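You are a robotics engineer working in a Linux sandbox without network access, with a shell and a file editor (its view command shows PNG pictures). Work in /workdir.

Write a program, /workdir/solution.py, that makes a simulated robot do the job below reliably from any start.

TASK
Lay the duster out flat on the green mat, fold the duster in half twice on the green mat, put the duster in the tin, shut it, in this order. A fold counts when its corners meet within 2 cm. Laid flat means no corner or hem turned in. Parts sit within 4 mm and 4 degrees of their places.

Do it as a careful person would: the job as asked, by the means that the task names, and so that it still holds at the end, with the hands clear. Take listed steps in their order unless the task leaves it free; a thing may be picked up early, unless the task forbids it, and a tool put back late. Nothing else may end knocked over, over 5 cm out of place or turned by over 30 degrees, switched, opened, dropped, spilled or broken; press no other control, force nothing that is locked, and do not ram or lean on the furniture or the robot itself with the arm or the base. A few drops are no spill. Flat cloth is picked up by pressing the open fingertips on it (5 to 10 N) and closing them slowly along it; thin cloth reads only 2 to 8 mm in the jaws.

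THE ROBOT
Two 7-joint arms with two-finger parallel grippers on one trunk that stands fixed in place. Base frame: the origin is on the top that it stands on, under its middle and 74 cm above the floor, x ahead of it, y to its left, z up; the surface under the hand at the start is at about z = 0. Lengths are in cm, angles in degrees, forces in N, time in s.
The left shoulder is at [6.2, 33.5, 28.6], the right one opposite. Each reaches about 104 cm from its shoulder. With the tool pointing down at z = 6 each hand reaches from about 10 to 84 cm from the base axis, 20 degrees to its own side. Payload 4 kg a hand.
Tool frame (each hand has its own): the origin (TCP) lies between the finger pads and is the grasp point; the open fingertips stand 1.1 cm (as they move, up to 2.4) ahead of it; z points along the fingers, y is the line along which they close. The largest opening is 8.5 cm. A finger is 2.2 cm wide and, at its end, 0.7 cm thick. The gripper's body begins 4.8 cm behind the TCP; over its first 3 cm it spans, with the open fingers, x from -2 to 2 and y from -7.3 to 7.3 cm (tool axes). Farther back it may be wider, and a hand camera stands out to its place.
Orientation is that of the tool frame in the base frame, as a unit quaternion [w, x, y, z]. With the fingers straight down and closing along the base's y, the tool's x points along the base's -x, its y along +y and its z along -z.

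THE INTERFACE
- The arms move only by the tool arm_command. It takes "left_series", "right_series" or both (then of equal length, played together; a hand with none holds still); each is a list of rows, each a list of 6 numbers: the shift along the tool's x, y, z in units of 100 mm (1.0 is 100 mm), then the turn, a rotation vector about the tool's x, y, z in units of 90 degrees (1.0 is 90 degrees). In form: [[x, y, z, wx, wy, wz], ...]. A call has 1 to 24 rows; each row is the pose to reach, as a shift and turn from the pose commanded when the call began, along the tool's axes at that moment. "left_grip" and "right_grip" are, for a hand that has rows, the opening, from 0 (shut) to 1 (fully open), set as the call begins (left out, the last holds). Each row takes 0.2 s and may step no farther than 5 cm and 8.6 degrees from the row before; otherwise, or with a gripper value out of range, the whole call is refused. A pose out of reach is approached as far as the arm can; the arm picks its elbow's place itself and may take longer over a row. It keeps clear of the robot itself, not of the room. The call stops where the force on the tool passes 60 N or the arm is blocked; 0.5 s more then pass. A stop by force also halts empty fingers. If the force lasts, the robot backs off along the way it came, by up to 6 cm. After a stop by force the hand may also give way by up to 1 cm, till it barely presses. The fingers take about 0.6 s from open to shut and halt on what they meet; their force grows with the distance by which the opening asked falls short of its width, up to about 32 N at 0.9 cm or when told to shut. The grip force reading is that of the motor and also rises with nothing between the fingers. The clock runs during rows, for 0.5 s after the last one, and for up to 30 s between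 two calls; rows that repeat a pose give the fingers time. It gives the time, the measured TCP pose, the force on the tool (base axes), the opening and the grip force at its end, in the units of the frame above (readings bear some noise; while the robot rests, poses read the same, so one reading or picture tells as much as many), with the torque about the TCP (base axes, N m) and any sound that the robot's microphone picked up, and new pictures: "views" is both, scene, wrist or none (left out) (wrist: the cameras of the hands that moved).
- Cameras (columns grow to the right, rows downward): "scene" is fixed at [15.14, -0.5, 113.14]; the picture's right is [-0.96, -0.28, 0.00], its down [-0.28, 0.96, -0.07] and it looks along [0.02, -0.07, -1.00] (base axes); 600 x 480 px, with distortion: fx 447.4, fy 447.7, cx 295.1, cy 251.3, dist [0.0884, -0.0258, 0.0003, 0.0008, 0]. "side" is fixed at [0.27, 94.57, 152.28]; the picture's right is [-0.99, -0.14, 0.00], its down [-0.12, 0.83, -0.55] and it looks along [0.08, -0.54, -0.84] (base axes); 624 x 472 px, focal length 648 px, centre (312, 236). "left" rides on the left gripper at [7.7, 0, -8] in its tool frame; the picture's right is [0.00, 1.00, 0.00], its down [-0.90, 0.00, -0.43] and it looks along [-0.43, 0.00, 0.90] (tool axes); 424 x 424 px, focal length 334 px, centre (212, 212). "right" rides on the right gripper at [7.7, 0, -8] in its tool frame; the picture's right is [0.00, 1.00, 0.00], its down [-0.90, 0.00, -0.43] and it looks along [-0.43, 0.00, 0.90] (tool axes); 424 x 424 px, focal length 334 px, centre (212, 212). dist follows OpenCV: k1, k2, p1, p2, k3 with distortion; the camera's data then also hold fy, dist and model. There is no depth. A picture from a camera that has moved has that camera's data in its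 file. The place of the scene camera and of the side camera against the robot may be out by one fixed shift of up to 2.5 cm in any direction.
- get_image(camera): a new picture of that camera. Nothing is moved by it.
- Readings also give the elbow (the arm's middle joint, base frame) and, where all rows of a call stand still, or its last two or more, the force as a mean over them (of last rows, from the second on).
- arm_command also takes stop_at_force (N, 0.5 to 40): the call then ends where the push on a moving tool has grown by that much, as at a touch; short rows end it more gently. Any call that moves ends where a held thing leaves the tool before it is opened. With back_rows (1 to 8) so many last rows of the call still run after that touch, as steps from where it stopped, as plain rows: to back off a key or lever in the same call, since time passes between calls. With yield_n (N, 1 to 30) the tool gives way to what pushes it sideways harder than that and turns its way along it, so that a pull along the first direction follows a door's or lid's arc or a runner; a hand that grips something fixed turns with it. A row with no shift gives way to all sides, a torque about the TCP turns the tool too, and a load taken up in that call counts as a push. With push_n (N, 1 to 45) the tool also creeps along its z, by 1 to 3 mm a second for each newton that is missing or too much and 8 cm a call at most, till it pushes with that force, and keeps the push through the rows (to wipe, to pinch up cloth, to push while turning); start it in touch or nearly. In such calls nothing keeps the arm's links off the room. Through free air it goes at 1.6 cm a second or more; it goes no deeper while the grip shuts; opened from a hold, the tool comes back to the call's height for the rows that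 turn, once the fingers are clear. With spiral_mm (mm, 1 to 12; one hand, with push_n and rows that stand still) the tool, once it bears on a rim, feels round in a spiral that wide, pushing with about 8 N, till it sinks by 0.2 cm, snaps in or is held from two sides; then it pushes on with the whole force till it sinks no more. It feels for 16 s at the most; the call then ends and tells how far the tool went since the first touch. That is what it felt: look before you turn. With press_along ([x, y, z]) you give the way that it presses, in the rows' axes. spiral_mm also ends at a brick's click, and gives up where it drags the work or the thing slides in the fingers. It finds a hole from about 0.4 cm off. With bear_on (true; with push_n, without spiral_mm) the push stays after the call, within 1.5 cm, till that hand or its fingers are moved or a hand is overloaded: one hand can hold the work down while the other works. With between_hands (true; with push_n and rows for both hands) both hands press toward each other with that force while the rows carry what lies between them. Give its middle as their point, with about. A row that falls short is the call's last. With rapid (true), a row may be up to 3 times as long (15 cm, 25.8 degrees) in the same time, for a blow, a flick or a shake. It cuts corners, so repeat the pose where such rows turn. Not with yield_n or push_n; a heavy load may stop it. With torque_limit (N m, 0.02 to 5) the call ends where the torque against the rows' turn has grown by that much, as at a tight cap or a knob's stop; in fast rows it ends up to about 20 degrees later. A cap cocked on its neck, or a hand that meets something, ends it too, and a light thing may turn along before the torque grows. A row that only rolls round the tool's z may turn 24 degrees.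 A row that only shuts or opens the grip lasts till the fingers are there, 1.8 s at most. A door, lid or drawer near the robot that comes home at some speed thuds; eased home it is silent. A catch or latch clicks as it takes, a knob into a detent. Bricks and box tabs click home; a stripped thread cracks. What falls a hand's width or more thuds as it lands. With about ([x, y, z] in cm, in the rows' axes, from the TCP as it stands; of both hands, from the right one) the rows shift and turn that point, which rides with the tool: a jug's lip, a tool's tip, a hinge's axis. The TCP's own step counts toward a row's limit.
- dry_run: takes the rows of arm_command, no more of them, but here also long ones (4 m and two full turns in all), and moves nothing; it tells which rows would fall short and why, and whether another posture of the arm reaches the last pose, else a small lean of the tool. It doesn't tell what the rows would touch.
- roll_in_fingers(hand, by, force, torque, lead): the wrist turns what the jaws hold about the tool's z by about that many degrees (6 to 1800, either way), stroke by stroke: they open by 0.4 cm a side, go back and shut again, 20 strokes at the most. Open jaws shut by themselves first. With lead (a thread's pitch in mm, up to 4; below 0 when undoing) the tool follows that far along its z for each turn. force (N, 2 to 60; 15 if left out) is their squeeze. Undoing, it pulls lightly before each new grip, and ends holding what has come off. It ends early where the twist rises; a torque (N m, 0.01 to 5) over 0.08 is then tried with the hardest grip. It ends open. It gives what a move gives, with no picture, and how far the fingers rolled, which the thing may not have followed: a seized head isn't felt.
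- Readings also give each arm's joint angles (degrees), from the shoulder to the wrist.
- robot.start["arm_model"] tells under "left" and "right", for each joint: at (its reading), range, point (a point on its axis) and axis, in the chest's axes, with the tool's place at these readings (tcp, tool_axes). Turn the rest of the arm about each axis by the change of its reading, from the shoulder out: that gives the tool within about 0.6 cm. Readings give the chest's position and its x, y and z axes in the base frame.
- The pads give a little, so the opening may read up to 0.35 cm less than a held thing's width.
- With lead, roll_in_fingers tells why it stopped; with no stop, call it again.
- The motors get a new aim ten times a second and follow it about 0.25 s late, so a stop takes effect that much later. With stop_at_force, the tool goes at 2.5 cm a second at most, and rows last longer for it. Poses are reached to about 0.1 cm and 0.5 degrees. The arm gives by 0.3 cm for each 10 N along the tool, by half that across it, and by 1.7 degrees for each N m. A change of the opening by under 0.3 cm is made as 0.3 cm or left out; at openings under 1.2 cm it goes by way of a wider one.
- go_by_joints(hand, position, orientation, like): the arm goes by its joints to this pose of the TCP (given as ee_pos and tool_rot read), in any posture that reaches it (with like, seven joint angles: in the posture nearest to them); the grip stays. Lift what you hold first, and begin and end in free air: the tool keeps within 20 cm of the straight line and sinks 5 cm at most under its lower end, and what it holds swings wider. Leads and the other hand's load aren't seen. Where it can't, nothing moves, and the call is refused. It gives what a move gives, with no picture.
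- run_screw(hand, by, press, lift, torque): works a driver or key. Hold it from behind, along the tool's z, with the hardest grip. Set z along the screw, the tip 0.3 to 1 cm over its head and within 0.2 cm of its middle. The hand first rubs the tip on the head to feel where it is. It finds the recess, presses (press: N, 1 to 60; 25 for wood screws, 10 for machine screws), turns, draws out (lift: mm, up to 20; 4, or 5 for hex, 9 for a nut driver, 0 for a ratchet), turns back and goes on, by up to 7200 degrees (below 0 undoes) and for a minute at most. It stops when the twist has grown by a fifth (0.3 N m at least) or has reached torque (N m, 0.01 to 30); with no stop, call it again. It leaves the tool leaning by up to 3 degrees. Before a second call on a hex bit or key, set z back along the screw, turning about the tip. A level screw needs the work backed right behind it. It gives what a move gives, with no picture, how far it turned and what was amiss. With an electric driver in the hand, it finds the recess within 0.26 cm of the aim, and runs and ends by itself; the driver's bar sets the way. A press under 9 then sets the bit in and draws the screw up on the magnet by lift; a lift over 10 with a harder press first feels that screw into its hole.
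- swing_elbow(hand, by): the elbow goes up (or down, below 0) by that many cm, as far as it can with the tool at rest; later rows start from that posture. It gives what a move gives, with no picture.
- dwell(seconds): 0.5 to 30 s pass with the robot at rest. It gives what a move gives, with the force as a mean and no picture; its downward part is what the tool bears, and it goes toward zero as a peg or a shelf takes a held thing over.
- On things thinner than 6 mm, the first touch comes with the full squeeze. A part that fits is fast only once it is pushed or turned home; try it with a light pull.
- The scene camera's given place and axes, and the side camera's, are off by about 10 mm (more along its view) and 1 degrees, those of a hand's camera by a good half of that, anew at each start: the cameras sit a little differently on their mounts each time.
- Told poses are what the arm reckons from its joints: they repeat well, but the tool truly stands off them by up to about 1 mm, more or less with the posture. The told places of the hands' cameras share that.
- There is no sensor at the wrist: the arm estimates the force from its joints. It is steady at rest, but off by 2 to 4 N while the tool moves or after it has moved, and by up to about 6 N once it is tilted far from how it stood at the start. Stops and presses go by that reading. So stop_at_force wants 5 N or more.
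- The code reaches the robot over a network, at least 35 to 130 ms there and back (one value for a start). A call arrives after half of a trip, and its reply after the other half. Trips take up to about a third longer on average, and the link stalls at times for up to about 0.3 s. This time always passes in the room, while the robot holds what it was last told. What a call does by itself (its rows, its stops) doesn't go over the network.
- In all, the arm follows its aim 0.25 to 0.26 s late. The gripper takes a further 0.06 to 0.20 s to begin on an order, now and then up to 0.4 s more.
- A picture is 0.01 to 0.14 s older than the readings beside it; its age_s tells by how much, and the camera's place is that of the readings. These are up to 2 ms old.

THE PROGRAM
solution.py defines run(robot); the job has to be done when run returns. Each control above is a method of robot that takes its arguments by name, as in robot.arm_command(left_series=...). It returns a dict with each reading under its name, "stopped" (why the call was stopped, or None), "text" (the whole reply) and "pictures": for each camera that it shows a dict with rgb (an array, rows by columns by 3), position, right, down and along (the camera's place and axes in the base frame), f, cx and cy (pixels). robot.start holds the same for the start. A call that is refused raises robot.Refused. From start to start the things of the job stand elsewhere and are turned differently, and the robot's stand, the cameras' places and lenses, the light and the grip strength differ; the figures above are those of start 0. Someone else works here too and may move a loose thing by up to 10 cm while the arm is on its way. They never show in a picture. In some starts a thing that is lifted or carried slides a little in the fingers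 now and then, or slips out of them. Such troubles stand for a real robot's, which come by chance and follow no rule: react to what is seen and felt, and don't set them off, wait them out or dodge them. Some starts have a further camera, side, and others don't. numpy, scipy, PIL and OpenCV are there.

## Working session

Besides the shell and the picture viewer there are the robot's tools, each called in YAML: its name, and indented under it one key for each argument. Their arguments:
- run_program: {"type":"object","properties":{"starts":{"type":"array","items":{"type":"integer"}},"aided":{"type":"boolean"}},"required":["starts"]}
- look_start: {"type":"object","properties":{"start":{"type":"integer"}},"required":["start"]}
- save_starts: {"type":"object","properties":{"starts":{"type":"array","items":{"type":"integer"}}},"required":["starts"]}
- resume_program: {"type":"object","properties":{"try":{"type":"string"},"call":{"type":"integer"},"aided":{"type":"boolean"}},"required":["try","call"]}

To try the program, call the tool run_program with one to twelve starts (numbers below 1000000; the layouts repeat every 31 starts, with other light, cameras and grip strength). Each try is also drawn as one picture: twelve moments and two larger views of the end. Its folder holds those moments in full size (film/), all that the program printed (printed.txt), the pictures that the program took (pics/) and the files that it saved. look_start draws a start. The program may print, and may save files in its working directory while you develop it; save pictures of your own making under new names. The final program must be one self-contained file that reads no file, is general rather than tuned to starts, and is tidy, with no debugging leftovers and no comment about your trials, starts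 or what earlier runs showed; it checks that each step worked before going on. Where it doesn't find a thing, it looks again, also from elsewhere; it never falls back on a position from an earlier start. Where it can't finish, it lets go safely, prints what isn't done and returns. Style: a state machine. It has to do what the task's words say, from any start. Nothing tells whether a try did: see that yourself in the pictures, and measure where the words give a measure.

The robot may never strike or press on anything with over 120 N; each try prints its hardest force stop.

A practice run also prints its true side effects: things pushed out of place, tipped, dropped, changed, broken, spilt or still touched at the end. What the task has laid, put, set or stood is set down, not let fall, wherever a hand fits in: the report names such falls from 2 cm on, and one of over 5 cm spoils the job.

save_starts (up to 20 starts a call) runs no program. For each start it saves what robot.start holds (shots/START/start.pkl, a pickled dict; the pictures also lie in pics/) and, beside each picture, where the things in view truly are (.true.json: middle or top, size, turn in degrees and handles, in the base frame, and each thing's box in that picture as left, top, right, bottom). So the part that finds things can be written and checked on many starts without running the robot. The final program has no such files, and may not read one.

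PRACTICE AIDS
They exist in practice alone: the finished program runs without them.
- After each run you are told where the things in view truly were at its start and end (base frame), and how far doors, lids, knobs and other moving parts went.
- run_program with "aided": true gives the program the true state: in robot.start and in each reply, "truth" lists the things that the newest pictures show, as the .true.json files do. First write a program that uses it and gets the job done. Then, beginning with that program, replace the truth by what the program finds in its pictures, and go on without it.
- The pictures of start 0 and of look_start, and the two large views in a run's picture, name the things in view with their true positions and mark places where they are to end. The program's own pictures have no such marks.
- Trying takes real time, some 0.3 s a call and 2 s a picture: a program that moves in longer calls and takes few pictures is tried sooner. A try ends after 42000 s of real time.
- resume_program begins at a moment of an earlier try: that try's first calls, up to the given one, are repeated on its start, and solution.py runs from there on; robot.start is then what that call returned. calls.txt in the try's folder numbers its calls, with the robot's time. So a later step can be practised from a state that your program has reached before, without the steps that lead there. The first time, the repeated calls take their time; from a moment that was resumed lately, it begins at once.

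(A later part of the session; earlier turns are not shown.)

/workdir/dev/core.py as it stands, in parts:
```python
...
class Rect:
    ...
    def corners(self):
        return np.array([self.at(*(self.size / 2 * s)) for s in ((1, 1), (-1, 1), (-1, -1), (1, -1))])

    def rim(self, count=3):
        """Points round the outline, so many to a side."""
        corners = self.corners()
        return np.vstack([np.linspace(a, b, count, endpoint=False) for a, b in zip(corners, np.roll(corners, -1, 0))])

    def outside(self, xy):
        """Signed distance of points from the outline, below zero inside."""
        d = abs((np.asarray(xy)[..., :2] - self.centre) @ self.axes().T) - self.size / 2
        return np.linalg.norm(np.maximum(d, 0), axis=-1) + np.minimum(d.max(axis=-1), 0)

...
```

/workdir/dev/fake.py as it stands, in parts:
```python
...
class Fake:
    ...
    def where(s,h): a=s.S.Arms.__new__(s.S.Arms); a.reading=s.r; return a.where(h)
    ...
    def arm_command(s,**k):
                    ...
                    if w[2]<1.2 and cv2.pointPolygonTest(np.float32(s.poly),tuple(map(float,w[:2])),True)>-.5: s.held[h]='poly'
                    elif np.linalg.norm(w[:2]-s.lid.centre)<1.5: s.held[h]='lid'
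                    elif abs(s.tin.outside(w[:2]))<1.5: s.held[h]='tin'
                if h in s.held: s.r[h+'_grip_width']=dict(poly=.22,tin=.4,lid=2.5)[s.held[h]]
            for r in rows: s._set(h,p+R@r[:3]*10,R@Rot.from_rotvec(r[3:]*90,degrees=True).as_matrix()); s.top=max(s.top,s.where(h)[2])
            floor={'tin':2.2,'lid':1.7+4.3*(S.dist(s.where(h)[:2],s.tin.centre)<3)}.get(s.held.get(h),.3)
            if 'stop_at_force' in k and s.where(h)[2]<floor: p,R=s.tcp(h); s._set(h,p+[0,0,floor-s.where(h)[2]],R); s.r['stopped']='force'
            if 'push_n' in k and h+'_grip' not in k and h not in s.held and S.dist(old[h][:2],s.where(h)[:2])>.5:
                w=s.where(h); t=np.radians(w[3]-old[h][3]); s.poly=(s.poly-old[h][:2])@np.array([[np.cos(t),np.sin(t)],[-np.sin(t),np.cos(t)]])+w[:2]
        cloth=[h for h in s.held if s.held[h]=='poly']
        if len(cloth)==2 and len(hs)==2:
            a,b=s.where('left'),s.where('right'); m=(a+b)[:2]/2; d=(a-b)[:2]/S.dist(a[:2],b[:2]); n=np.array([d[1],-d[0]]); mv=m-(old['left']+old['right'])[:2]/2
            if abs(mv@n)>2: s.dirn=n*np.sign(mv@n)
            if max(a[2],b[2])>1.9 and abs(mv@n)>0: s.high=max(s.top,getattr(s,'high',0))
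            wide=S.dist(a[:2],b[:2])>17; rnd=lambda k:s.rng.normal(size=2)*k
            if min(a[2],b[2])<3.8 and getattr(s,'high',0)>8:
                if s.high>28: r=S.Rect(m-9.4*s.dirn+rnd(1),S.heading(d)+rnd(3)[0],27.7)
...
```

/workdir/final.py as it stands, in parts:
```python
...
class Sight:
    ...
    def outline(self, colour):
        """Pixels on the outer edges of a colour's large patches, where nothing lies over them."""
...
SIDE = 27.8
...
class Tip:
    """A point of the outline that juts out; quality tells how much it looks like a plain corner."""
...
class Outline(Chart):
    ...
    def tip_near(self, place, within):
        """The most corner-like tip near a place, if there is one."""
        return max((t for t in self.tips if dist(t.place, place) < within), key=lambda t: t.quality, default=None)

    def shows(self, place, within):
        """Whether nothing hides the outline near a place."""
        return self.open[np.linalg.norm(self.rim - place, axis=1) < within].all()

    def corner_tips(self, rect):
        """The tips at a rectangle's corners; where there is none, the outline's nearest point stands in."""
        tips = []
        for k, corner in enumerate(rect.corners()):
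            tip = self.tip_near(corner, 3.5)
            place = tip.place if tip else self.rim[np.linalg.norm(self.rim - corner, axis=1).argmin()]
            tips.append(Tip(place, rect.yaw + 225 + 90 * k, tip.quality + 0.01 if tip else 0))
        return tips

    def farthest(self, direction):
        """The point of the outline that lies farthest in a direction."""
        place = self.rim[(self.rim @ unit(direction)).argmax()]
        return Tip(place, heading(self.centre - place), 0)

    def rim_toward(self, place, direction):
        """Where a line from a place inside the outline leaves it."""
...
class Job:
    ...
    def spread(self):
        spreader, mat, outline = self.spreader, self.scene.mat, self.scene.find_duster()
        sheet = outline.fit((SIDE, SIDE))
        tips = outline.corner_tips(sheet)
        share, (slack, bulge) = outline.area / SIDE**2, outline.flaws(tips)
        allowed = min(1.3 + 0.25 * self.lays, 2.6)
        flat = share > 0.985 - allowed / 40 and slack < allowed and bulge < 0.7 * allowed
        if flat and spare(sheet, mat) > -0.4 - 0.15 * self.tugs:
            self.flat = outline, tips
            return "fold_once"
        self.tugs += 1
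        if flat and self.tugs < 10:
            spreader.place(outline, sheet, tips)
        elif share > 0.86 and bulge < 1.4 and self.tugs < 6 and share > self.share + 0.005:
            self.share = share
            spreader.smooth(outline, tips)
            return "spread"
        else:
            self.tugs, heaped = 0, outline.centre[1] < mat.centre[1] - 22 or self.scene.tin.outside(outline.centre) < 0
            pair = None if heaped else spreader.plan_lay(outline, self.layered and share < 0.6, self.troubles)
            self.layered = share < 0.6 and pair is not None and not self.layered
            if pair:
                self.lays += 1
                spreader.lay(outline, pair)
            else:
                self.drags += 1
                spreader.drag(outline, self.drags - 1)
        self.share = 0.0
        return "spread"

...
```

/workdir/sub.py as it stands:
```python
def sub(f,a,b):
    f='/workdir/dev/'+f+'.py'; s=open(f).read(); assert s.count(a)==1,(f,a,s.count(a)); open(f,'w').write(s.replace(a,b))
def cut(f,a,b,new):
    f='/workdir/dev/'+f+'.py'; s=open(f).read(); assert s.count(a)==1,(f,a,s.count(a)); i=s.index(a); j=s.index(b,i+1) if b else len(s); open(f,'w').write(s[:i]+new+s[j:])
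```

```bash
cd /workdir && grep -E '^(== flaws|== find_d|>> (smooth|place|lay|tug|drag)|STATE|PRINT|== resting)' runs/fake_start0/log.txt | sed -n 8,40p | cut -c1-220; cat dev/scene.py dev/tin.py dev/eyes.py
```

```text
STATE spread after call 54 t 76.6
== find_duster [.] -> Outline(a0.577 open1.00 [Tip([20.6, -4.5] 66 q0.85) Tip([40.7, 6.0] 161 q0.99) Tip([32.1, 31.7] -109 q0.03) Tip([16.3, 11.8] -12 q0.08)])
== flaws [[Tip([17.9, 13.8] 342 q0.00) Tip([20.6, -4.5] 432 q0.86) Tip([40.6, 6.4] 522 q0.00) Tip([32.1, 31.7] 612 q0.04)]] -> [15.20 1.83]
>> lay [. Pair(c0.6 along28 {left:Tip([40.7, 6.0] 161 q0.99) right:Tip([20.6, -4.5] 66 q0.85)} {left:[39.1, 6.6, 0.3, 26.3, -1.8, -0.9] right:[21.3, -2.9, 0.3, 30.9, 1.7, 1.0]})]
STATE spread after call 91 t 136.4
== find_duster [.] -> Outline(a0.990 open1.00 [Tip([13.4, -3.6] 61 q0.99) Tip([39.9, 4.9] 153 q0.98) Tip([31.3, 31.3] -117 q0.98) Tip([5.0, 22.7] -27 q0.98)])
== flaws [[Tip([5.0, 22.7] 333 q0.99) Tip([13.4, -3.6] 423 q1.00) Tip([39.9, 4.9] 513 q0.99) Tip([31.3, 31.3] 603 q0.99)]] -> [-0.10 0.10]
>> place [. R([22.43, 13.82] 108.0 [27.8, 27.8] t0.0) [Tip([5.0, 22.7] 333 q0.99) Tip([13.4, -3.6] 423 q1.00) Tip([39.9, 4.9] 513 q0.99) Tip([31.3, 31.3] 603 q0.99)]]
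== resting_place [R([22.43, 13.82] 108.0 [27.8, 27.8] t0.0) R([15.01, 17.0] 0.0 [36.6, 37.6] t0.2)] -> R([15.52, 15.98] 109.1 [27.8, 27.8] t0.0)
>> tug [. Tip([5.0, 22.7] 333 q0.99) [-7.1, 1.9] 1.12]
STATE spread after call 105 t 153.0
== find_duster [.] -> Outline(a0.911 open0.87 [Tip([25.8, -2.7] 135 q0.99) Tip([26.2, 25.0] -135 q0.99) Tip([-1.5, 25.5] -45 q0.99)])
== flaws [[Tip([26.2, 25.0] 224 q1.00) Tip([-1.5, 25.5] 314 q1.00) Tip([5.8, -2.2] 404 q0.00) Tip([25.8, -2.7] 494 q1.00)]] -> [5.05 5.22]
>> lay [. Pair(c1.9 along89 {left:Tip([26.2, 25.0] -135 q0.99) right:Tip([25.8, -2.7] 135 q0.99)} {left:[25.0, 23.8, 0.6, -80.0, 2.4, -13.8] right:[24.6, -1.5, 0.3, 100.0, -0.3, 2.0]})]
STATE spread after call 144 t 216.8
== find_duster [.] -> Outline(a0.990 open1.00 [Tip([38.7, 1.5] 146 q1.00) Tip([32.9, 28.6] -124 q0.98) Tip([5.8, 22.8] -34 q0.97) Tip([11.6, -4.3] 58 q0.97)])
== flaws [[Tip([5.8, 22.8] 327 q0.98) Tip([11.6, -4.3] 417 q0.98) Tip([38.7, 1.5] 507 q1.01) Tip([32.9, 28.6] 597 q0.99)]] -> [-0.11 0.10]
>> place [. R([22.25, 12.17] 102.2 [27.8, 27.8] t0.0) [Tip([5.8, 22.8] 327 q0.98) Tip([11.6, -4.3] 417 q0.98) Tip([38.7, 1.5] 507 q1.01) Tip([32.9, 28.6] 597 q0.99)]]
== resting_place [R([22.25, 12.17] 102.2 [27.8, 27.8] t0.0) R([15.01, 17.0] 0.0 [36.6, 37.6] t0.2)] -> R([15.53, 15.98] 109.0 [27.8, 27.8] t0.0)
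>> tug [. Tip([5.8, 22.8] 327 q0.98) [-7.9, 1.8] 6.89]
STATE spread after call 158 t 234.0
== find_duster [.] -> Outline(a0.910 open0.86 [Tip([25.8, -2.7] 137 q0.99) Tip([26.2, 25.0] -135 q0.95) Tip([-1.5, 25.5] -45 q1.00)])
== flaws [[Tip([26.2, 25.0] 224 q0.96) Tip([-1.5, 25.5] 314 q1.01) Tip([5.8, -2.3] 404 q0.00) Tip([25.8, -2.7] 494 q1.00)]] -> [5.04 5.22]
>> lay [. Pair(c1.8 along89 {left:Tip([26.2, 25.0] -135 q0.95) right:Tip([25.8, -2.7] 137 q0.99)} {left:[25.0, 23.8, 0.6, -79.9, 2.5, -13.8] right:[24.6, -1.5, 0.3, 102.2, -0.4, 2.0]})]
STATE spread after call 197 t 297.8
== find_duster [.] -> Outline(a0.990 open1.00 [Tip([36.7, 2.0] 144 q0.99) Tip([31.8, 29.3] -125 q0.98) Tip([4.5, 24.4] -35 q0.98) Tip([9.5, -2.9] 56 q0.96)])
== flaws [[Tip([4.5, 24.4] 325 q0.99) Tip([9.5, -2.9] 415 q0.97) Tip([36.7, 2.0] 505 q1.00) Tip([31.8, 29.3] 595 q0.99)]] -> [-0.11 0.10]
>> place [. R([20.63, 13.22] 100.3 [27.8, 27.8] t0.0) [Tip([4.5, 24.4] 325 q0.99) Tip([9.5, -2.9] 415 q0.97) Tip([36.7, 2.0] 505 q1.00) Tip([31.8, 29.3] 595 q0.99)]]
== resting_place [R([20.63, 13.22] 100.3 [27.8, 27.8] t0.0) R([15.01, 17.0] 0.0 [36.6, 37.6] t0.2)] -> R([15.52, 15.98] 109.1 [27.8, 27.8] t0.0)
>> tug [. Tip([4.5, 24.4] 325 q0.99) [-6.6, 0.2] 8.83]
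STATE spread after call 211 t 314.6
== find_duster [.] -> Outline(a0.910 open0.86 [Tip([25.9, -2.7] 137 q0.99) Tip([26.2, 25.1] -131 q0.99) Tip([-1.3, 25.5] -49 q0.99)])
== flaws [[Tip([-1.3, 25.5] 314 q1.00) Tip([5.6, -2.4] 404 q0.00) Tip([25.9, -2.7] 494 q1.00) Tip([26.2, 25.1] 584 q1.00)]] -> [4.73 5.19]


# ---------------------------------------------------------------- the things

PARK = {"left": pose((20, 62), 26, 60), "right": pose((46, -36), 24, 0)}
ROOM = [Rect((115, 0), 0, (100, 400), 200), Rect((0, -111), 0, (400, 100), 200), Rect((50, 92), 0, (28, 100), 32)]
SEARCH = np.array([(36, -20), (42, 4), (30, -40), (18, -14), (24, 18)], float)
TIN_SIDE, TIN_HEIGHT, TIN_WALL = 18.6, 5.0, 0.5
LID_HEIGHT = 1.5


class Scene:
    """Finds the things and keeps where they were last seen."""

    def __init__(self, arms, eyes):
        self.arms, self.eyes = arms, eyes
        self.mat = self.tin = self.lid = self.duster = None
        self.mind()

    def mind(self, *boxes):
        """Sets which boxes the arms keep clear of, besides the room."""
        self.arms.boxes = ROOM + list(boxes)

    def park(self, hand):
        if dist(self.arms.where(hand)[:3], PARK[hand][:3]) > 2:
            self.arms.travel(hand, unwound(hand, PARK[hand]))

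    def overview(self, colour, least):
        """A colour's largest patch on the work top, from the fixed camera, if need be with the arms aside."""
        for aside in ((), HANDS):
            for hand in aside:
                self.park(hand)
            chart = Chart([self.eyes.snap("scene")], colour, (25, -10), 48, 0.5).keep_largest(2.0)
            if chart.area > least:
                return chart
        return None

    def find_mat(self):
        """Finds the mat, and by it how the hand cameras sit on their mounts."""
        seen = self.overview("green", 700)
        if seen is None:
            raise Trouble("the mat is not in sight")
        rough = bounding(seen.rim, 0.2)
        corner = max(rough.corners(), key=lambda c: c[0] - c[1])
        near = corner + (rough.centre - corner) * 0.35
        views = {"left": ((near, 32, 8, -140), (near, 26, 8, 50), (rough.centre, 56, 18, -40)),
                 "right": ((rough.centre, 56, 18, 70), (near, 26, 8, -30), (near, 32, 8, 170))}
        sights = []
        for hand, places in views.items():
            self.park(OTHER[hand])
            sights += [(hand, self.eyes.look(hand, *place)) for place in places]
        wide = Chart([sights[2][1], sights[3][1]], "green", rough.centre, 35, 0.4).keep_largest(1.5)
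        if wide.area < 700:
            raise Trouble("the mat is not in sight")
        mat, fixes = calibrate(sights, bounding(wide.rim, 0.2))
        self.mat = mat.facing(0)
        self.eyes.fixes.update(fixes)

    def find_boxes(self):
        """Finds the tin and its lid, from as many places as that takes."""
        self.park("left")
        sights = []
        for place in SEARCH:
            sights.append(self.eyes.look("right", place, 62, 20))
            found = {knob: square for square, knob in find_squares(sights, TIN_SIDE, (30, -15), 45, 0.45)}
            if len(found) == 2:
                self.tin, self.lid = fit_box(sights, found[False], TIN_HEIGHT)[0], fit_box(sights, found[True], LID_HEIGHT)[0]
                return self.mind(self.tin, self.lid)
        raise Trouble("the tin and its lid are not both in sight")

    def measure(self, box):
        """Looks closely at a box that was seen before, and follows it if it has been moved."""
        self.park("left")
        for turn in (None, None, 120):
            sight = self.eyes.look("right", box.centre, 32 + box.top, 12, turn and self.arms.where("right")[3] + turn)
            before = box.centre
            if self.follow(box, [sight]) > 0.6 and dist(box.centre, before) < 4:
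                return sight
        self.tin = self.lid = None
        raise Trouble("the tin or its lid is not where it was")

    @staticmethod
    def follow(box, sights):
        """Fits a box's place to sights; gives the share of its outline that they bear out."""
        guesses = [box] + [square for square, _ in find_squares(sights, TIN_SIDE, box.centre, 13, 0.15)[:1]]
        fit, share = max((fit_box(sights, guess, box.top) for guess in guesses), key=lambda f: f[1])
        if share > 0.25:
            box.centre, box.yaw = fit.centre, nearest(fit.yaw, box.yaw, 90)
        return share

    def find_duster(self):
        """The duster's outline, from as many places as it takes to see nearly all of it."""
        if self.duster is None:
            seen = self.overview("yellow", 40)
            self.duster = SEARCH[0] if seen is None else seen.rim.mean(0)
        hand = "left" if self.duster[1] < -8 and self.duster[0] < 25 else "right"
        self.park(OTHER[hand])
        sights, places = [], list(SEARCH)
        while len(sights) < 3 and places:
            yaw = self.arms.where(hand)[3] + 110 if sights else None
            sights.append(self.eyes.look(hand, self.duster, 48, 16, yaw))
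            outline = Outline(sights, self.duster, 30)
            if outline.area < 60:
                sights, self.duster = [], places.pop(0)
                continue
            self.duster = outline.centre
            if outline.open.mean() > 0.95:
                break
        if not sights:
            self.duster = None
            raise Trouble("the duster is not in sight")
        return outline

    def support(self, xy):
        """The height of what cloth lies on at a place."""
        return self.lid.top if self.lid.outside(xy) < 1 else 0.0


# ---------------------------------------------------------------- the tin

# Place along the tin, height and lean of the hand while it lays the hanging packet into it.
STOW_PATH = ((-3, 22, 0), (-5, 17, 10), (-6.3, 13, 15), (-5.8, 11, 15), (-3, 10, 15), (0, 7.8, 15), (2.2, 5, 20), (3.2, 2.2, 20))
KNOB_GRIP = 1.7
SEATED = 4.3


def free_place(tin, home, lid, zones):
    """The place nearest to home where the tin is out of some zones, and how much better it is than its own."""
    def overlap(box, other):
        return max(1 - min(other.outside(box.rim()).min(), box.outside(other.corners()).min()), 0)

    def cost(box):
        between = Rect((box.centre + tin.centre) / 2, (box.yaw + tin.yaw) / 2, TIN_SIDE)
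        return (dist(box.centre, home.centre) + abs(box.yaw - yaw) / 6
                + 12 * sum(overlap(box, zone) for zone in zones)
                + 200 * (sum(overlap(box, solid) for solid in (lid, *ROOM[:2])) + overlap(between, lid)))

    yaw = nearest(home.yaw, tin.yaw, 90)
    shifts = product(range(-6, 25, 2), range(-26, 9, 2), (0, nearest(zones[0].yaw - yaw, 0, 90)))
    best = min((Rect(home.centre + [x, y], yaw + turn, TIN_SIDE, TIN_HEIGHT) for x, y, turn in shifts), key=cost)
    return best, cost(tin) - cost(best)


def move_tin(arms, scene, goal):
    """Takes the tin by a wall and sets it down at goal."""
    hand, tin = "right", scene.tin
    turn, reach = goal.yaw - tin.yaw, (TIN_SIDE - TIN_WALL) / 2
    out = tin.yaw + np.repeat([0, 90, 180, 270], 2)
    poses = unwound(hand, [pose(tin.centre + reach * unit(a), 2.2, a + side) for a, side in zip(out, [90, -90] * 4)])
    ends = np.array([turned(p, goal.centre + reach * unit(a + turn), turn) for a, p in zip(out, poses)])
    room = np.minimum(room_for(hand, poses, ROOM), room_for(hand, ends, ROOM))
    best = (np.minimum(room, 5) - abs(poses[:, 3] - arms.where(hand)[3]) / 200).argmax()
    p, end = poses[best], ends[best]
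    arms.travel(hand, p + 5 * UP, grip={hand: 3.6})
    if arms.move({hand: p}, step=1.0, stop_at_force=8):
        arms.hold([hand], 2, grip={hand: 0})
    if arms.holds(hand):
        arms.move({hand: [p + 1.2 * UP, end + 1.2 * UP]}, step=1.5, turn=5)
        arms.touch(hand, arms.where(hand) - 1.6 * UP, 6)
        tin.centre, tin.yaw = goal.centre + (arms.where(hand) - end)[:2], goal.yaw
    arms.hold([hand], 2, grip={hand: 3.0})
    arms.move({hand: arms.where(hand) + 9 * UP})


def stow_packet(hands, outline, packet):
    """Lifts the folded duster by the middle of its last fold and lays it into the tin."""
    scene, arms, tin = hands.scene, hands.arms, hands.scene.tin
    tip, plans = Tip(outline.rim_toward(packet.centre, packet.yaw), packet.yaw + 180, 0), []
    for way in nearest(tin.yaw + np.arange(0, 360, 90), packet.yaw):
        end = tin.centre + STOW_PATH[-1][0] * unit(way)
        hand, p, cost = hands.nearer_hand(tip, AT_EDGE, [(end, way - packet.yaw)], "right")
        room = room_for(hand, pose(end, 3, p[3] + way - packet.yaw, STOW_PATH[-1][2], way), ROOM)[0]
        plans.append((cost + ((way - packet.yaw) / 120)**2 + max(3 - room, 0), way, hand, p))
    _, way, hand, p = min(plans, key=lambda plan: plan[0])
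    scene.park(OTHER[hand])
    hands.take(hand, p, tip, AT_EDGE, outline)
    p = arms.where(hand)
    hands.carry({hand: [pose(p[:2] + back * unit(tip.inward), z, p[3]) for back, z in ((2, 6), (6, 14), (6, 22))]})
    scene.mind(scene.lid)
    scene.duster = tin.centre
    for _ in range(3):
        way, aim = nearest(tin.yaw, way, 90), tin.centre
        route = [pose(aim + ahead * unit(way), z, p[3] + way - packet.yaw, lean, way) for ahead, z, lean in STOW_PATH]
        hands.carry({hand: [arms.where(hand) * (1 - UP) + 22 * UP] + route[:2]})
        if scene.follow(tin, [hands.eyes.snap(hand)]) > 0.2 and dist(tin.centre, aim) < 0.7:
            break
    hands.carry({hand: route[2:5]}, step=1.2)
    hands.carry({hand: route[5:]}, step=1.2, stop_at_force=12)
    arms.hold([hand], 3, grip={hand: arms.width(hand) + 2.0})
    hands.lift(hand)
    scene.mind(tin, scene.lid)


def lies_in_tin(sight, tin):
    """Whether the duster is seen inside the tin, with nothing of it on or over the rim."""
    chart = Chart([sight], "yellow", tin.centre, 16, 0.15, z=TIN_HEIGHT, blue_hides=False)
    depth = tin.outside(chart.xy[chart.mask])
    inside, over = ((depth < -TIN_WALL).sum() * chart.cell**2, (depth > -TIN_WALL / 2).sum() * chart.cell**2)
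    return inside > 80 and over < 0.6


def put_lid_on(arms, scene):
    """Takes the lid by its knob and presses it onto the tin; True if it went home."""
    tin, lid = scene.tin, scene.lid
    turn = nearest(tin.yaw - lid.yaw, 0, 90)
    yaws, leans = np.array(list(product(range(0, 360, 15), range(-20, 21, 5)))).T
    heights = lid.top - LID_HEIGHT + KNOB_GRIP + 1.1 * np.sin(np.radians(abs(leans)))
    plans = []
    for hand in HANDS:
        poses = unwound(hand, [pose(lid.centre, z, yaw, lean, yaw) for z, yaw, lean in zip(heights, yaws, leans)])
        ends = np.array([turned(p, tin.centre, turn) for p in poses]) + SEATED * UP
        room = np.min([room_for(hand, q, ROOM) for q in (poses, (poses + ends) / 2, ends)], axis=0)
        cost = (2 * np.maximum(2 - room, 0)**2 + (leans / 10)**2 + 3 * (hand == "left")
                + abs(poses[:, 3] - arms.where(hand)[3]) / 200)
        plans.append((cost.min(), hand, poses[cost.argmin()]))
    _, hand, p = min(plans, key=lambda plan: plan[0])
    scene.park(OTHER[hand])
    arms.travel(hand, p + 4 * UP, grip={hand: 5.0})
    if not arms.touch(hand, p, 6):
        arms.hold([hand], 2, grip={hand: 0})
    home = False
    if arms.holds(hand) and arms.width(hand) > 2:
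        p = arms.where(hand)
        seat = turned(p, tin.centre, turn) + (SEATED + LID_HEIGHT - lid.top) * UP
        home = seat_lid(arms, hand, p, seat)
        lid.centre, lid.yaw, lid.top = (tin.centre, tin.yaw, SEATED + LID_HEIGHT) if home else (lid.centre, lid.yaw, lid.top)
    arms.hold([hand], 2, grip={hand: 5.0})
    arms.move({hand: arms.where(hand) + 8 * UP})
    return home


def seat_lid(arms, hand, start, seat):
    """Carries the held lid to its seat and presses it home; if it does not go in, takes it back."""
    over, lifted = seat + 1.8 * UP, start + UP * (seat[2] + 1.8 - start[2])
    carried = arms.move({hand: [lifted, over]}, step=2.5, turn=5)
    zero = np.clip(arms.force(hand)[2], -4, 4)
    if carried and arms.touch(hand, seat - 0.9 * UP, 6) and abs(arms.where(hand)[2] - seat[2]) < 0.25:
        arms.press(hand, [arms.where(hand)] * 3, zero + 10)
        return True
    if arms.holds(hand) and arms.move({hand: [arms.where(hand) + 1.5 * UP, lifted, start + UP]}, step=2.5, turn=5):
        arms.touch(hand, start - 0.9 * UP, 6)
    return False


# ---------------------------------------------------------------- looking

class Eyes:
    """Takes pictures, from wherever a thing can be seen best."""

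    def __init__(self, robot, arms):
        self.robot, self.arms = robot, arms
        self.gains = {name: white_gains(p["rgb"]) for name, p in robot.start["pictures"].items()}
        self.fixes = {name: np.zeros(6) for name in self.gains}

    def hiding(self, but=None):
        """Balls round the robot's parts, except for one hand."""
        parts = [FIXED_BALLS]
        for hand in HANDS:
            centres, radii = self.arms.balls(hand)
            first = len(HAND_BALLS) if hand == but else 0
            parts.append((centres[0, first:], radii[first:]))
        return np.vstack([c for c, _ in parts]), np.hstack([r for _, r in parts])

    def snap(self, camera, close=False):
        if camera in HANDS:
            self.arms.hold([camera], 1, views="wrist")
            picture, opening = self.arms.reading["pictures"][camera], self.arms.width(camera)
        else:
            picture, opening = self.robot.get_image(camera=camera)["pictures"][camera], None
        return Sight(picture, self.gains[camera], self.fixes[camera], ((), ()) if close else self.hiding(camera), opening)

    def viewpoint(self, hand, xy, height, reach, yaw=None):
        """The pose from which a hand's camera best sees a round place on the table."""
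        poses = np.array([pose((0, 0), 0, y, lean, y) for y in range(0, 360, 15) for lean in (-32, -20, -8, 4, 16)])
        tcp, rot = frames(poses)
        eye, aim = tcp + rot @ CAMERA_PLACE, rot @ CAMERA_AIM
        wanted = np.r_[xy[:2], 0] + aim * height / aim[:, 2:]
        poses[:, :3] = wanted - eye
        poses = unwound(hand, poses)
        ring = np.array([np.r_[xy[:2] + reach * unit(a), 0] for a in range(0, 360, 30)])
        other = self.arms.balls(OTHER[hand])
        centres, radii = np.vstack([FIXED_BALLS[0], other[0][0]]), np.r_[FIXED_BALLS[1], other[1]]
        hidden = [np.mean([(rod_distance(centres, e, p) < radii).any() for p in ring]) for e in wanted]
        here = self.arms.where(hand)
        turn = abs(poses[:, 3] - here[3]) / 150 if yaw is None else abs(nearest(poses[:, 3], yaw) - yaw) / 30
        cost = (2 * np.maximum(SAFE_GAP + 1 - room_for(hand, poses, self.arms.boxes, other), 0) + turn
                + 3 * np.array(hidden) + np.degrees(np.arccos(-aim[:, 2])) / 20
                + np.maximum(abs(posture(hand, poses)[0][:, 6]) - 130, 0) / 10)
        return poses[cost.argmin()]

    def look(self, hand, xy, height, reach=10.0, yaw=None):
        self.arms.travel(hand, self.viewpoint(hand, xy, height, reach, yaw), grip={hand: FULL_OPENING})
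        return self.snap(hand)
```

```bash
cd /workdir && cat dev/sight.py | sed -n 1,125p; cat sub.py; cat mk.sh
```

```text
# ---------------------------------------------------------------- pictures

CAMERA_PLACE = np.array([7.7, 0, -8.0])
CAMERA_AIM = np.array([-0.33, 0, 0.944])
MOUNT_ERROR = (0.5, 0.5, 0.7, 0.5, 0.5, 0.5)
MAT_SIDE = 37.1
TINT_LEVEL = {"yellow": 0.33, "green": 0.22, "blue": 0.25}
FIXED_BALLS = (np.vstack([np.linspace(a, b, 2 + int(dist(a, b) / 2)) for a, b, _ in FIXED_RODS]),
               np.hstack([np.full(2 + int(dist(a, b) / 2), r) for a, b, r in FIXED_RODS]))


def white_gains(rgb):
    """Channel gains that make the greyish parts of a picture grey."""
    pixels = rgb.reshape(-1, 3).astype(float)
    top, low = pixels.max(1), pixels.min(1)
    greys = pixels[(top - low < 0.25 * top) & (top > 40) & (top < 245)]
    if len(greys) < 1000:
        return np.ones(3)
    return 1 / np.median(greys / greys.mean(1, keepdims=True), axis=0)


class Sight:
    """One picture: its camera, how yellow, green and blue it is, and where the robot hides the room."""

    def __init__(self, picture, gains, fix, balls, opening=None):
        self.told_place = np.array(picture["position"], float)
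        self.told_axes = np.array([picture["right"], picture["down"], picture["along"]], float).T
        self.focal = np.array([picture["f"], picture.get("fy", picture["f"])], float)
        self.middle = np.array([picture["cx"], picture["cy"]], float)
        self.lens = picture.get("dist", (0,) * 5)
        self.correct(fix)
        r, g, b = cv2.GaussianBlur((picture["rgb"] * gains).astype(np.float32), (0, 0), 0.7).transpose(2, 0, 1)
        top = np.max([r, g, b], axis=0) + 10
        self.tint = {"yellow": np.minimum(r - b, 1.3 * (g - b)) / top, "green": np.minimum(g - r, 2 * (g - b)) / top,
                     "blue": np.minimum(b - r, 1.6 * (b - g)) / top}
        self.clear = np.pad(np.ones(np.array(r.shape) - 6, np.uint8), 3)
        for centre, radius in zip(*balls):
            depth = (centre - self.place) @ self.axes[:, 2]
            if depth > max(radius, 0.5 * dist(centre, self.place)):
                size = radius * self.focal[0] * dist(centre, self.place) / depth**2
                cv2.circle(self.clear, self.pixels(centre).round().astype(int).tolist(), int(size), 0, -1)
        if opening is not None:
            rows, columns = np.indices(r.shape) - self.middle[::-1, None, None]
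            self.clear[(rows > 25 + 3 * opening) & (abs(columns) > 13 * opening - 18) | (rows > 180)] = 0

    def correct(self, fix):
        """Shifts (cm) and turns (degrees) the camera in its own axes."""
        self.place = self.told_place + self.told_axes @ fix[:3]
        self.axes = self.told_axes @ Rot.from_rotvec(fix[3:], degrees=True).as_matrix()

    def pixels(self, points):
        p = (points - self.place) @ self.axes
        x, y = np.clip(np.moveaxis(p[..., :2] / np.maximum(p[..., 2:], 1e-3), -1, 0), -1.5, 1.5)
        k1, k2, p1, p2, k3 = self.lens
        r = np.minimum(x * x + y * y, 1.2)
        gain = 1 + k1 * r + k2 * r**2 + k3 * r**3
        bent = [x * gain + 2 * p1 * x * y + p2 * (r + 2 * x * x), y * gain + p1 * (r + 2 * y * y) + 2 * p2 * x * y]
        return np.stack(bent, -1) * self.focal + self.middle

    def ground(self, pixels, z):
        """Where the rays of a hand camera's pixels meet the level z."""
        rays = np.c_[(pixels - self.middle) / self.focal, np.ones(len(pixels))] @ self.axes.T
        return self.place[:2] + rays[:, :2] * ((z - self.place[2]) / np.minimum(rays[:, 2:], -1e-3))

    def sample(self, points, colour, blue_hides):
        """Whether each point of a grid has the colour, and whether it can be seen."""
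        at = self.pixels(points).astype(np.float32)
        clear = self.clear.copy()
        if colour == "yellow" and blue_hides:
            clear[cv2.dilate(np.uint8(self.tint["blue"] > TINT_LEVEL["blue"]), None, iterations=2) > 0] = 0
        return (cv2.remap(self.tint[colour], at, None, cv2.INTER_LINEAR) > TINT_LEVEL[colour],
                cv2.remap(clear, at, None, cv2.INTER_NEAREST) > 0)

    def outline(self, colour):
        """Pixels on the outer edges of a colour's large patches, where nothing lies over them."""
        fine = np.uint8(cv2.resize(self.tint[colour], None, fx=3, fy=3) > TINT_LEVEL[colour])
        fine = cv2.morphologyEx(fine, cv2.MORPH_CLOSE, cv2.getStructuringElement(cv2.MORPH_ELLIPSE, (25, 25)))
        patches = cv2.findContours(fine, cv2.RETR_EXTERNAL, cv2.CHAIN_APPROX_NONE)[0]
        points = np.vstack([np.zeros((0, 2))] + [p[::8, 0] for p in patches if len(p) > 300]) / 3 - 1 / 3
        plain = self.clear.copy()
        for other in {"yellow", "blue"} - {colour}:
            plain[self.tint[other] > TINT_LEVEL[other]] = 0
        columns, rows = points.round().astype(int).T
        return points[cv2.erode(plain, None, iterations=4)[rows, columns] > 0]


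class Chart:
    """A view of one colour from straight above, merged from sights."""

    def __init__(self, sights, colour, centre, reach, cell, z=0.3, blue_hides=True):
        self.cell, self.origin = cell, np.asarray(centre[:2], float) - reach
        steps = np.arange(0, 2 * reach, cell)
        self.xy = np.stack(np.meshgrid(steps, steps), -1) + self.origin
        points = np.dstack([self.xy, np.full(self.xy.shape[:2], z)])
        coloured, visible = np.array([s.sample(points, colour, blue_hides) for s in sights]).swapaxes(0, 1)
        self.seen = visible.any(0)
        self.seen[[0, -1]] = self.seen[:, [0, -1]] = False
        self.mask = self.seen & (coloured | ~visible).all(0)

    def places(self, cells):
        return self.origin + np.asarray(cells) * self.cell

    def read(self, grid, xy):
        cells = np.clip(np.round((np.asarray(xy) - self.origin) / self.cell).astype(int), 0, len(grid) - 1)
        return grid[cells[..., 1], cells[..., 0]]

    def disc(self, radius):
        n = int(round(radius / self.cell))
        return np.uint8(np.hypot(*np.mgrid[-n:n + 1, -n:n + 1]) <= n + 0.3)

    def keep_largest(self, gap):
        """Drops all but the largest patch, with its narrow gaps and its holes filled."""
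        closed = cv2.morphologyEx(np.uint8(self.mask), cv2.MORPH_CLOSE, self.disc(gap))
        patches = cv2.findContours(closed, cv2.RETR_EXTERNAL, cv2.CHAIN_APPROX_NONE)[0]
        self.rim, filled = np.zeros((0, 2)), np.zeros_like(closed)
        if patches:
            rim = max(patches, key=cv2.contourArea)
            self.rim = self.places(rim[:, 0])
            cv2.drawContours(filled, [rim], 0, 1, -1)
        self.mask = filled > 0
        self.area = self.mask.sum() * self.cell**2
        return self

def sub(f,a,b):
    f='/workdir/dev/'+f+'.py'; s=open(f).read(); assert s.count(a)==1,(f,a,s.count(a)); open(f,'w').write(s.replace(a,b))
def cut(f,a,b,new):
    f='/workdir/dev/'+f+'.py'; s=open(f).read(); assert s.count(a)==1,(f,a,s.count(a)); i=s.index(a); j=s.index(b,i+1) if b else len(s); open(f,'w').write(s[:i]+new+s[j:])
cd /workdir/dev; cat core.py sight.py cloth.py arms.py eyes.py scene.py hands.py flat.py fold.py tin.py main.py > ../final.py
if [ -n "$1" ]; then cat ../final.py spy.py x3.py $1.py > ../solution.py; else cp ../final.py ../solution.py; fi; cd ..; python3 -m py_compile solution.py
```

```bash
cd /workdir && cat dev/core.py
```

```text
from collections import namedtuple
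from itertools import product

import cv2
import numpy as np
from scipy.ndimage import gaussian_filter1d, maximum_filter1d
from scipy.optimize import least_squares, minimize
from scipy.spatial.transform import Rotation as Rot

# ---------------------------------------------------------------- geometry

HANDS = ("left", "right")
OTHER = {"left": "right", "right": "left"}
SHOULDER = {"left": np.array([6.0, 33.0, 28.6]), "right": np.array([6.0, -33.0, 28.6])}
UPPER_ARM, FOREARM, WRIST_TO_TCP = 42.1, 31.5, 31.0
TCP_TO_TIP = 2.3
FULL_OPENING = 8.5
SAFE_GAP = 2.5
UP = np.array([0, 0, 1.0, 0, 0, 0])

# Balls that enclose the hand: x, y, z in the tool frame, and radius.
HAND_BALLS = np.array([
    [0, 1.8, 0.6, 1.3], [0, -1.8, 0.6, 1.3], [0, 2.4, -2.2, 1.7], [0, -2.4, -2.2, 1.7],
    [0, 4.6, -6.3, 2.5], [0, -4.6, -6.3, 2.5], [0, 0, -6.3, 2.8], [0, 0, -11, 4.4], [-4.2, 0, -10.5, 2.6],
    [7.9, 0, -9.3, 2.2], [4.8, 2.6, -15, 2.7], [4.8, -2.6, -15, 2.7],
    [0, 0, -17.5, 4.3], [0, 0, -24, 4.3], [0, 0, -31, 5.5]])

# The robot's fixed parts as rods: one end, other end, radius.
FIXED_RODS = [((6, 33, 0), (6, 33, 16), 4.8), ((6, -33, 0), (6, -33, 16), 4.8),
              ((6, 33, 16), (6, 33, 29), 6.2), ((6, -33, 16), (6, -33, 29), 6.2),
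              ((0, 0, -1), (0, 0, 0), 5.6), ((0, 0, 0), (0, 0, 9), 3.2), ((6.6, -2.2, 12), (6.6, 2.2, 12), 1.5),
              ((6.6, 2.2, 12), (-10, 2.2, 12), 1.5), ((6.6, -2.2, 12), (-10, -2.2, 12), 1.5),
              ((0, 0, 12), (-16, 0, 74), 2.8)]


def unit(deg):
    return np.array([np.cos(np.radians(deg)), np.sin(np.radians(deg))])


def heading(v):
    return np.degrees(np.arctan2(v[1], v[0]))


def nearest(angle, to, period=360):
    return to + (angle - to + period / 2) % period - period / 2


def dist(a, b):
    return float(np.linalg.norm(np.asarray(a, float) - b))


def pose(xy, z, yaw, lean=0.0, toward=0.0):
    """Fingertip place, heading of the hand's camera side, and lean of the hand's body."""
    return np.r_[xy[0], xy[1], z, yaw, lean * unit(toward)]


def turned(p, xy, turn):
    """Pose p, taken level to another place and turned about the upright."""
    return pose(xy, p[2], p[3] + turn, np.hypot(*p[4:]), heading(p[4:]) + turn)


def lean_matrix(p):
    return Rot.from_rotvec(np.c_[-p[:, 5], p[:, 4], np.zeros(len(p))], degrees=True).as_matrix()


def frames(poses):
    """TCP places and tool rotations of poses."""
    p = np.atleast_2d(poses)
    turn = Rot.from_euler("z", p[:, 3:4], degrees=True).as_matrix() * [1, -1, -1]
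    rot = lean_matrix(p) @ turn
    return p[:, :3] - TCP_TO_TIP * rot[:, :, 2], rot


def posture(hand, poses):
    """Elbow-up joint angles (degrees, signs of the left arm), elbows and wrists of poses."""
    tcp, rot = frames(poses)
    wrist = tcp - WRIST_TO_TCP * rot[:, :, 2]
    v = wrist - SHOULDER[hand]
    span = np.linalg.norm(v, axis=1)
    swing = np.arctan2(v[:, 1], v[:, 0])
    bend = np.arccos(np.clip((span**2 - UPPER_ARM**2 - FOREARM**2) / (2 * UPPER_ARM * FOREARM), -1, 1))
    lift = np.arccos(v[:, 2] / span) - np.arctan2(FOREARM * np.sin(bend), UPPER_ARM + FOREARM * np.cos(bend))
    upper = Rot.from_euler("ZY", np.c_[swing, lift]).as_matrix()[:, :, 2]
    m = Rot.from_euler("ZY", np.c_[swing, lift + bend]).as_matrix().transpose(0, 2, 1) @ (rot * [-1, -1, 1])
    angles = np.c_[-swing, lift, 0 * lift, bend, np.arctan2(m[:, 1, 2], m[:, 0, 2]),
                   np.arccos(np.clip(m[:, 2, 2], -1, 1)), np.arctan2(m[:, 2, 1], -m[:, 2, 0])]
    angles = np.degrees(angles)
    angles[:, 6] = nearest(angles[:, 6], -angles[:, 0] - np.atleast_2d(poses)[:, 3])
    return angles, SHOULDER[hand] + UPPER_ARM * upper, wrist


def foresee(hand, angles, poses):
    """Joint angles and elbows along poses, each reached with the least motion of the joints, as the arm does it."""
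    signs = [-1, 1, 1, 1, 1, 1, 1]
    q, course = np.radians(angles) * signs, []
    for wrist, goal in zip(posture(hand, poses)[2], frames(poses)[1] * [-1, -1, 1]):
        for _ in range(2):
            rot, axes = np.eye(3), []
            for k, angle in enumerate(q):
                axes.append(rot[:, 2 - k % 2])
                rot = Rot.from_rotvec(angle * axes[-1]).as_matrix() @ rot
            elbow, fore = SHOULDER[hand] + UPPER_ARM * axes[2], FOREARM * axes[4]
            levers = [elbow + fore - SHOULDER[hand]] * 3 + [fore] + [0 * fore] * 3
            error = np.r_[wrist - elbow - fore, Rot.from_matrix(goal @ rot.T).as_rotvec()]
            q = q + np.linalg.pinv(np.c_[np.cross(axes, levers), axes].T) @ error
        course.append(np.r_[np.degrees(q) * signs, elbow])
    return np.hsplit(np.array(course), [7])


def unwound(hand, poses):
    """Poses with their yaw counted so that the last joint is within half a turn of its middle."""
    p = np.array(poses, float)
    p[..., 3] += 360 * np.round(posture(hand, p)[0][:, 6] / 360).reshape(p.shape[:-1])
    return p


def roll_excess(hand, xy, yaw):
    """By how much an upright hand's yaw has to change for its last joint to stay well within range."""
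    roll = posture(hand, pose(xy, 10, yaw))[0][0, 6]
    return roll - np.clip(roll, -155, 155)


def joint_margin(hand, poses):
    """Degrees left to the nearest joint limit or awkward posture."""
    q = posture(hand, poses)[0]
    return np.min([141 - q[:, 3], q[:, 3] - 15, q[:, 5] - 8, 114 - q[:, 5],
                   170 - abs(q[:, 6]), 110 - abs(q[:, 4])], axis=0)


def arm_balls(hand, poses, elbow=None):
    """Centres (pose, ball, xyz) and radii of balls round the hand, forearm and upper arm."""
    tcp, rot = frames(poses)
    _, guess, wrist = posture(hand, poses)
    elbow = guess if elbow is None else np.atleast_2d(elbow)
    parts = [tcp[:, None] + np.einsum("nij,bj->nbi", rot, HAND_BALLS[:, :3]),
             np.stack([wrist + (elbow - wrist) * t for t in (0.25, 0.5, 0.75, 1)], 1),
             np.stack([elbow + (SHOULDER[hand] - elbow) * t for t in (0.2, 0.4, 0.6)], 1)]
    return np.concatenate(parts, 1), np.r_[HAND_BALLS[:, 3], 4.5, 4.5, 5.5, 6.5, 6.0, 5.5, 5.5]


def rod_distance(points, a, b):
    a, ab = np.asarray(a, float), np.subtract(b, a)
    t = np.clip((points - a) @ ab / (ab @ ab), 0, 1)
    return np.linalg.norm(points - a - t[..., None] * ab, axis=-1)


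def ball_gap(first, second):
    (a, ra), (b, rb) = first, second
    gaps = np.linalg.norm(a[:, :, None] - b[:, None], axis=-1) - ra[:, None] - rb
    return gaps.min(axis=(1, 2))


class Rect:
    """A rectangle that lies level, with the height of its top."""

    def __init__(self, centre, yaw, size, top=0.0):
        self.centre, self.yaw, self.top = np.array(centre[:2], float), float(yaw), top
        self.size = np.broadcast_to(np.asarray(size, float), 2)

    def axes(self):
        return np.array([unit(self.yaw), unit(self.yaw + 90)])

    def at(self, u, v):
        return self.centre + np.array([u, v]) @ self.axes()

    def facing(self, yaw):
        """The same rectangle, with its first axis the one nearest to yaw."""
        quarters = round((nearest(self.yaw, yaw, 90) - self.yaw) / 90)
        return Rect(self.centre, self.yaw + 90 * quarters, np.roll(self.size, quarters), self.top)

    def corners(self):
        return np.array([self.at(*(self.size / 2 * s)) for s in ((1, 1), (-1, 1), (-1, -1), (1, -1))])

    def rim(self, count=3):
        """Points round the outline, so many to a side."""
        corners = self.corners()
        return np.vstack([np.linspace(a, b, count, endpoint=False) for a, b in zip(corners, np.roll(corners, -1, 0))])

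    def outside(self, xy):
        """Signed distance of points from the outline, below zero inside."""
        d = abs((np.asarray(xy)[..., :2] - self.centre) @ self.axes().T) - self.size / 2
        return np.linalg.norm(np.maximum(d, 0), axis=-1) + np.minimum(d.max(axis=-1), 0)

    def gap(self, points):
        return np.hypot(np.maximum(self.outside(points), 0), np.maximum(points[..., 2] - self.top, 0))


def clearance(hand, poses, boxes=()):
    """Smallest gap of the arm to the table, the robot's fixed parts, its own upper arm and boxes."""
    centres, radii = arm_balls(hand, poses)
    n = len(HAND_BALLS)
    gaps = [(centres[:, 2:, 2] - radii[2:]).min(1) + 1.0,
            ball_gap((centres[:, :n - 1], radii[:n - 1]), (centres[:, -3:], radii[-3:]))]
    gaps += [(rod_distance(centres[:, :-2], a, b) - r - radii[:-2]).min(1) for a, b, r in FIXED_RODS]
    gaps += [(box.gap(centres) - radii).min(1) for box in boxes]
    return np.min(gaps, axis=0)


def room_for(hand, poses, boxes, other=None):
    """Gap (cm) of poses to everything, the other arm's balls included; limits count as gaps."""
    gaps = [clearance(hand, poses, boxes), 1 + joint_margin(hand, poses) / 3,
            (56 - np.linalg.norm(np.atleast_2d(poses)[:, 4:], axis=1)) / 4]
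    if other is not None:
        gaps.append(ball_gap(arm_balls(hand, poses), other))
    return np.min(gaps, axis=0)


SWERVES = np.array([(0, 0, 0, yaw, x, y) for yaw in range(-40, 41, 20) for x in range(-40, 41, 8)
                    for y in range(-40, 41, 8) if np.hypot(x, y) <= 42], float)
SWERVE_COST = ((SWERVES / [1, 1, 1, 40, 24, 24])**2).sum(1)
SWERVE_STEP = (SWERVES[:, None, 3:] - SWERVES[:, 3:]) / [20, 8, 8]
SWERVE_STEP = np.where(abs(SWERVE_STEP).max(-1) > 1, np.inf, 0.4 * (SWERVE_STEP**2).sum(-1))


def swerve(hand, poses, boxes, other, fixed_end):
    """Leans and turns the hand along a fingertip path as little as keeps the arm clear."""
    cost, came_from = np.where(SWERVE_COST == 0, 0, np.inf), []
    for i in range(1, len(poses)):
        beside = other and (other[0][[min(i, len(other[0]) - 1)]], other[1])
        room = room_for(hand, poses[i] + SWERVES, boxes, beside)
        total = cost[:, None] + SWERVE_STEP
        came_from.append(total.argmin(0))
        cost = total.min(0) + SWERVE_COST + 3 * np.maximum(SAFE_GAP - room, 0)**2
    chosen = [SWERVE_COST.argmin() if fixed_end else cost.argmin()]
    for back in came_from[::-1]:
        chosen.append(back[chosen[-1]])
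    offsets = SWERVES[chosen[::-1]]
    offsets[1:-1] = (offsets[:-2] + 2 * offsets[1:-1] + offsets[2:]) / 4
    return poses + offsets
```

```bash
cd /workdir && cat > e.py <<'E'
from sub import *
cut('cloth','    def corner_tips','    def farthest','''    def corner_tips(self, rect):
        """The tips at a rectangle's corners; where none is seen, the corner or the outline's nearest point stands in."""
        tips = []
        for k, corner in enumerate(rect.corners()):
            tip, gaps = self.tip_near(corner, 3.5), np.linalg.norm(self.rim - corner, axis=1)
            place = tip.place if tip else self.rim[gaps.argmin()] if self.open[gaps.argmin()] else corner
            tips.append(Tip(place, rect.yaw + 225 + 90 * k, tip.quality + 0.01 if tip else 0))
        return tips

    def share(self, rect):
        """The duster's area against a rectangle's, counting what is hidden of the rectangle as covered."""
        hidden = ~self.seen & ~self.mask & (rect.outside(self.xy) < 0)
        return (self.area + hidden.sum() * self.cell**2) / rect.size.prod()

''')
cut('cloth','    def shows','    def corner_tips','')
sub('main','outline.area / SIDE**2, outline.flaws','outline.share(sheet), outline.flaws')
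sub('fake',"w=s.where(h); t=np.radians(w[3]-old[h][3]); s.poly=","w=s.where(h); t=np.radians(np.clip(w[3]-old[h][3],-2,9)); s.poly=")
E
python3 e.py; grep -n "shows(" dev/*.py; sh mk.sh fold2; for n in 0 1; do (V=1 timeout 500 python3 dev/fake.py $n | grep -v '^[0-9]' | cut -c1-150 | tail -22 | tr '\n' ';' > /tmp/f$n.txt) & done; wait; cat /tmp/f0.txt; echo; cat /tmp/f1.txt
```

```text
fold_twice: the duster is not where it was;fold_twice: the duster is not where it was;fold_twice: the duster is not where it was;fold_twice: the duster is not where it was;fold_twice: the duster is not where it was;fold_twice: the duster is not where it was;fold_twice: the duster is not where it was;fold_twice: the duster is not where it was;fold_twice: the duster is not where it was;fold_twice: the duster is not where it was;fold_twice: the duster is not where it was;fold_twice: the duster is not where it was;fold_twice: the duster is not where it was;fold_twice: the duster is not where it was;fold_twice: the duster is not where it was;fold_twice: the duster is not where it was;fold_twice: the duster is not where it was;fold_twice: the duster is not where it was;fold_twice: the duster is not where it was;fold_twice: the duster is not where it was;Not done: folding it twice, putting it in the tin, shutting the tin;sim 539 cpu 39;
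fold_twice: the duster is not where it was;fold_twice: the duster is not where it was;fold_twice: the duster is not where it was;fold_twice: the duster is not where it was;fold_twice: the duster is not where it was;fold_twice: the duster is not where it was;fold_twice: the duster is not where it was;fold_twice: the duster is not where it was;fold_twice: the duster is not where it was;fold_twice: the duster is not where it was;fold_twice: the duster is not where it was;fold_twice: the duster is not where it was;fold_twice: the duster is not where it was;fold_twice: the duster is not where it was;fold_twice: the duster is not where it was;fold_twice: the duster is not where it was;fold_twice: the duster is not where it was;fold_twice: the duster is not where it was;fold_twice: the duster is not where it was;fold_twice: the duster is not where it was;Not done: folding it twice, putting it in the tin, shutting the tin;sim 544 cpu 38;
```

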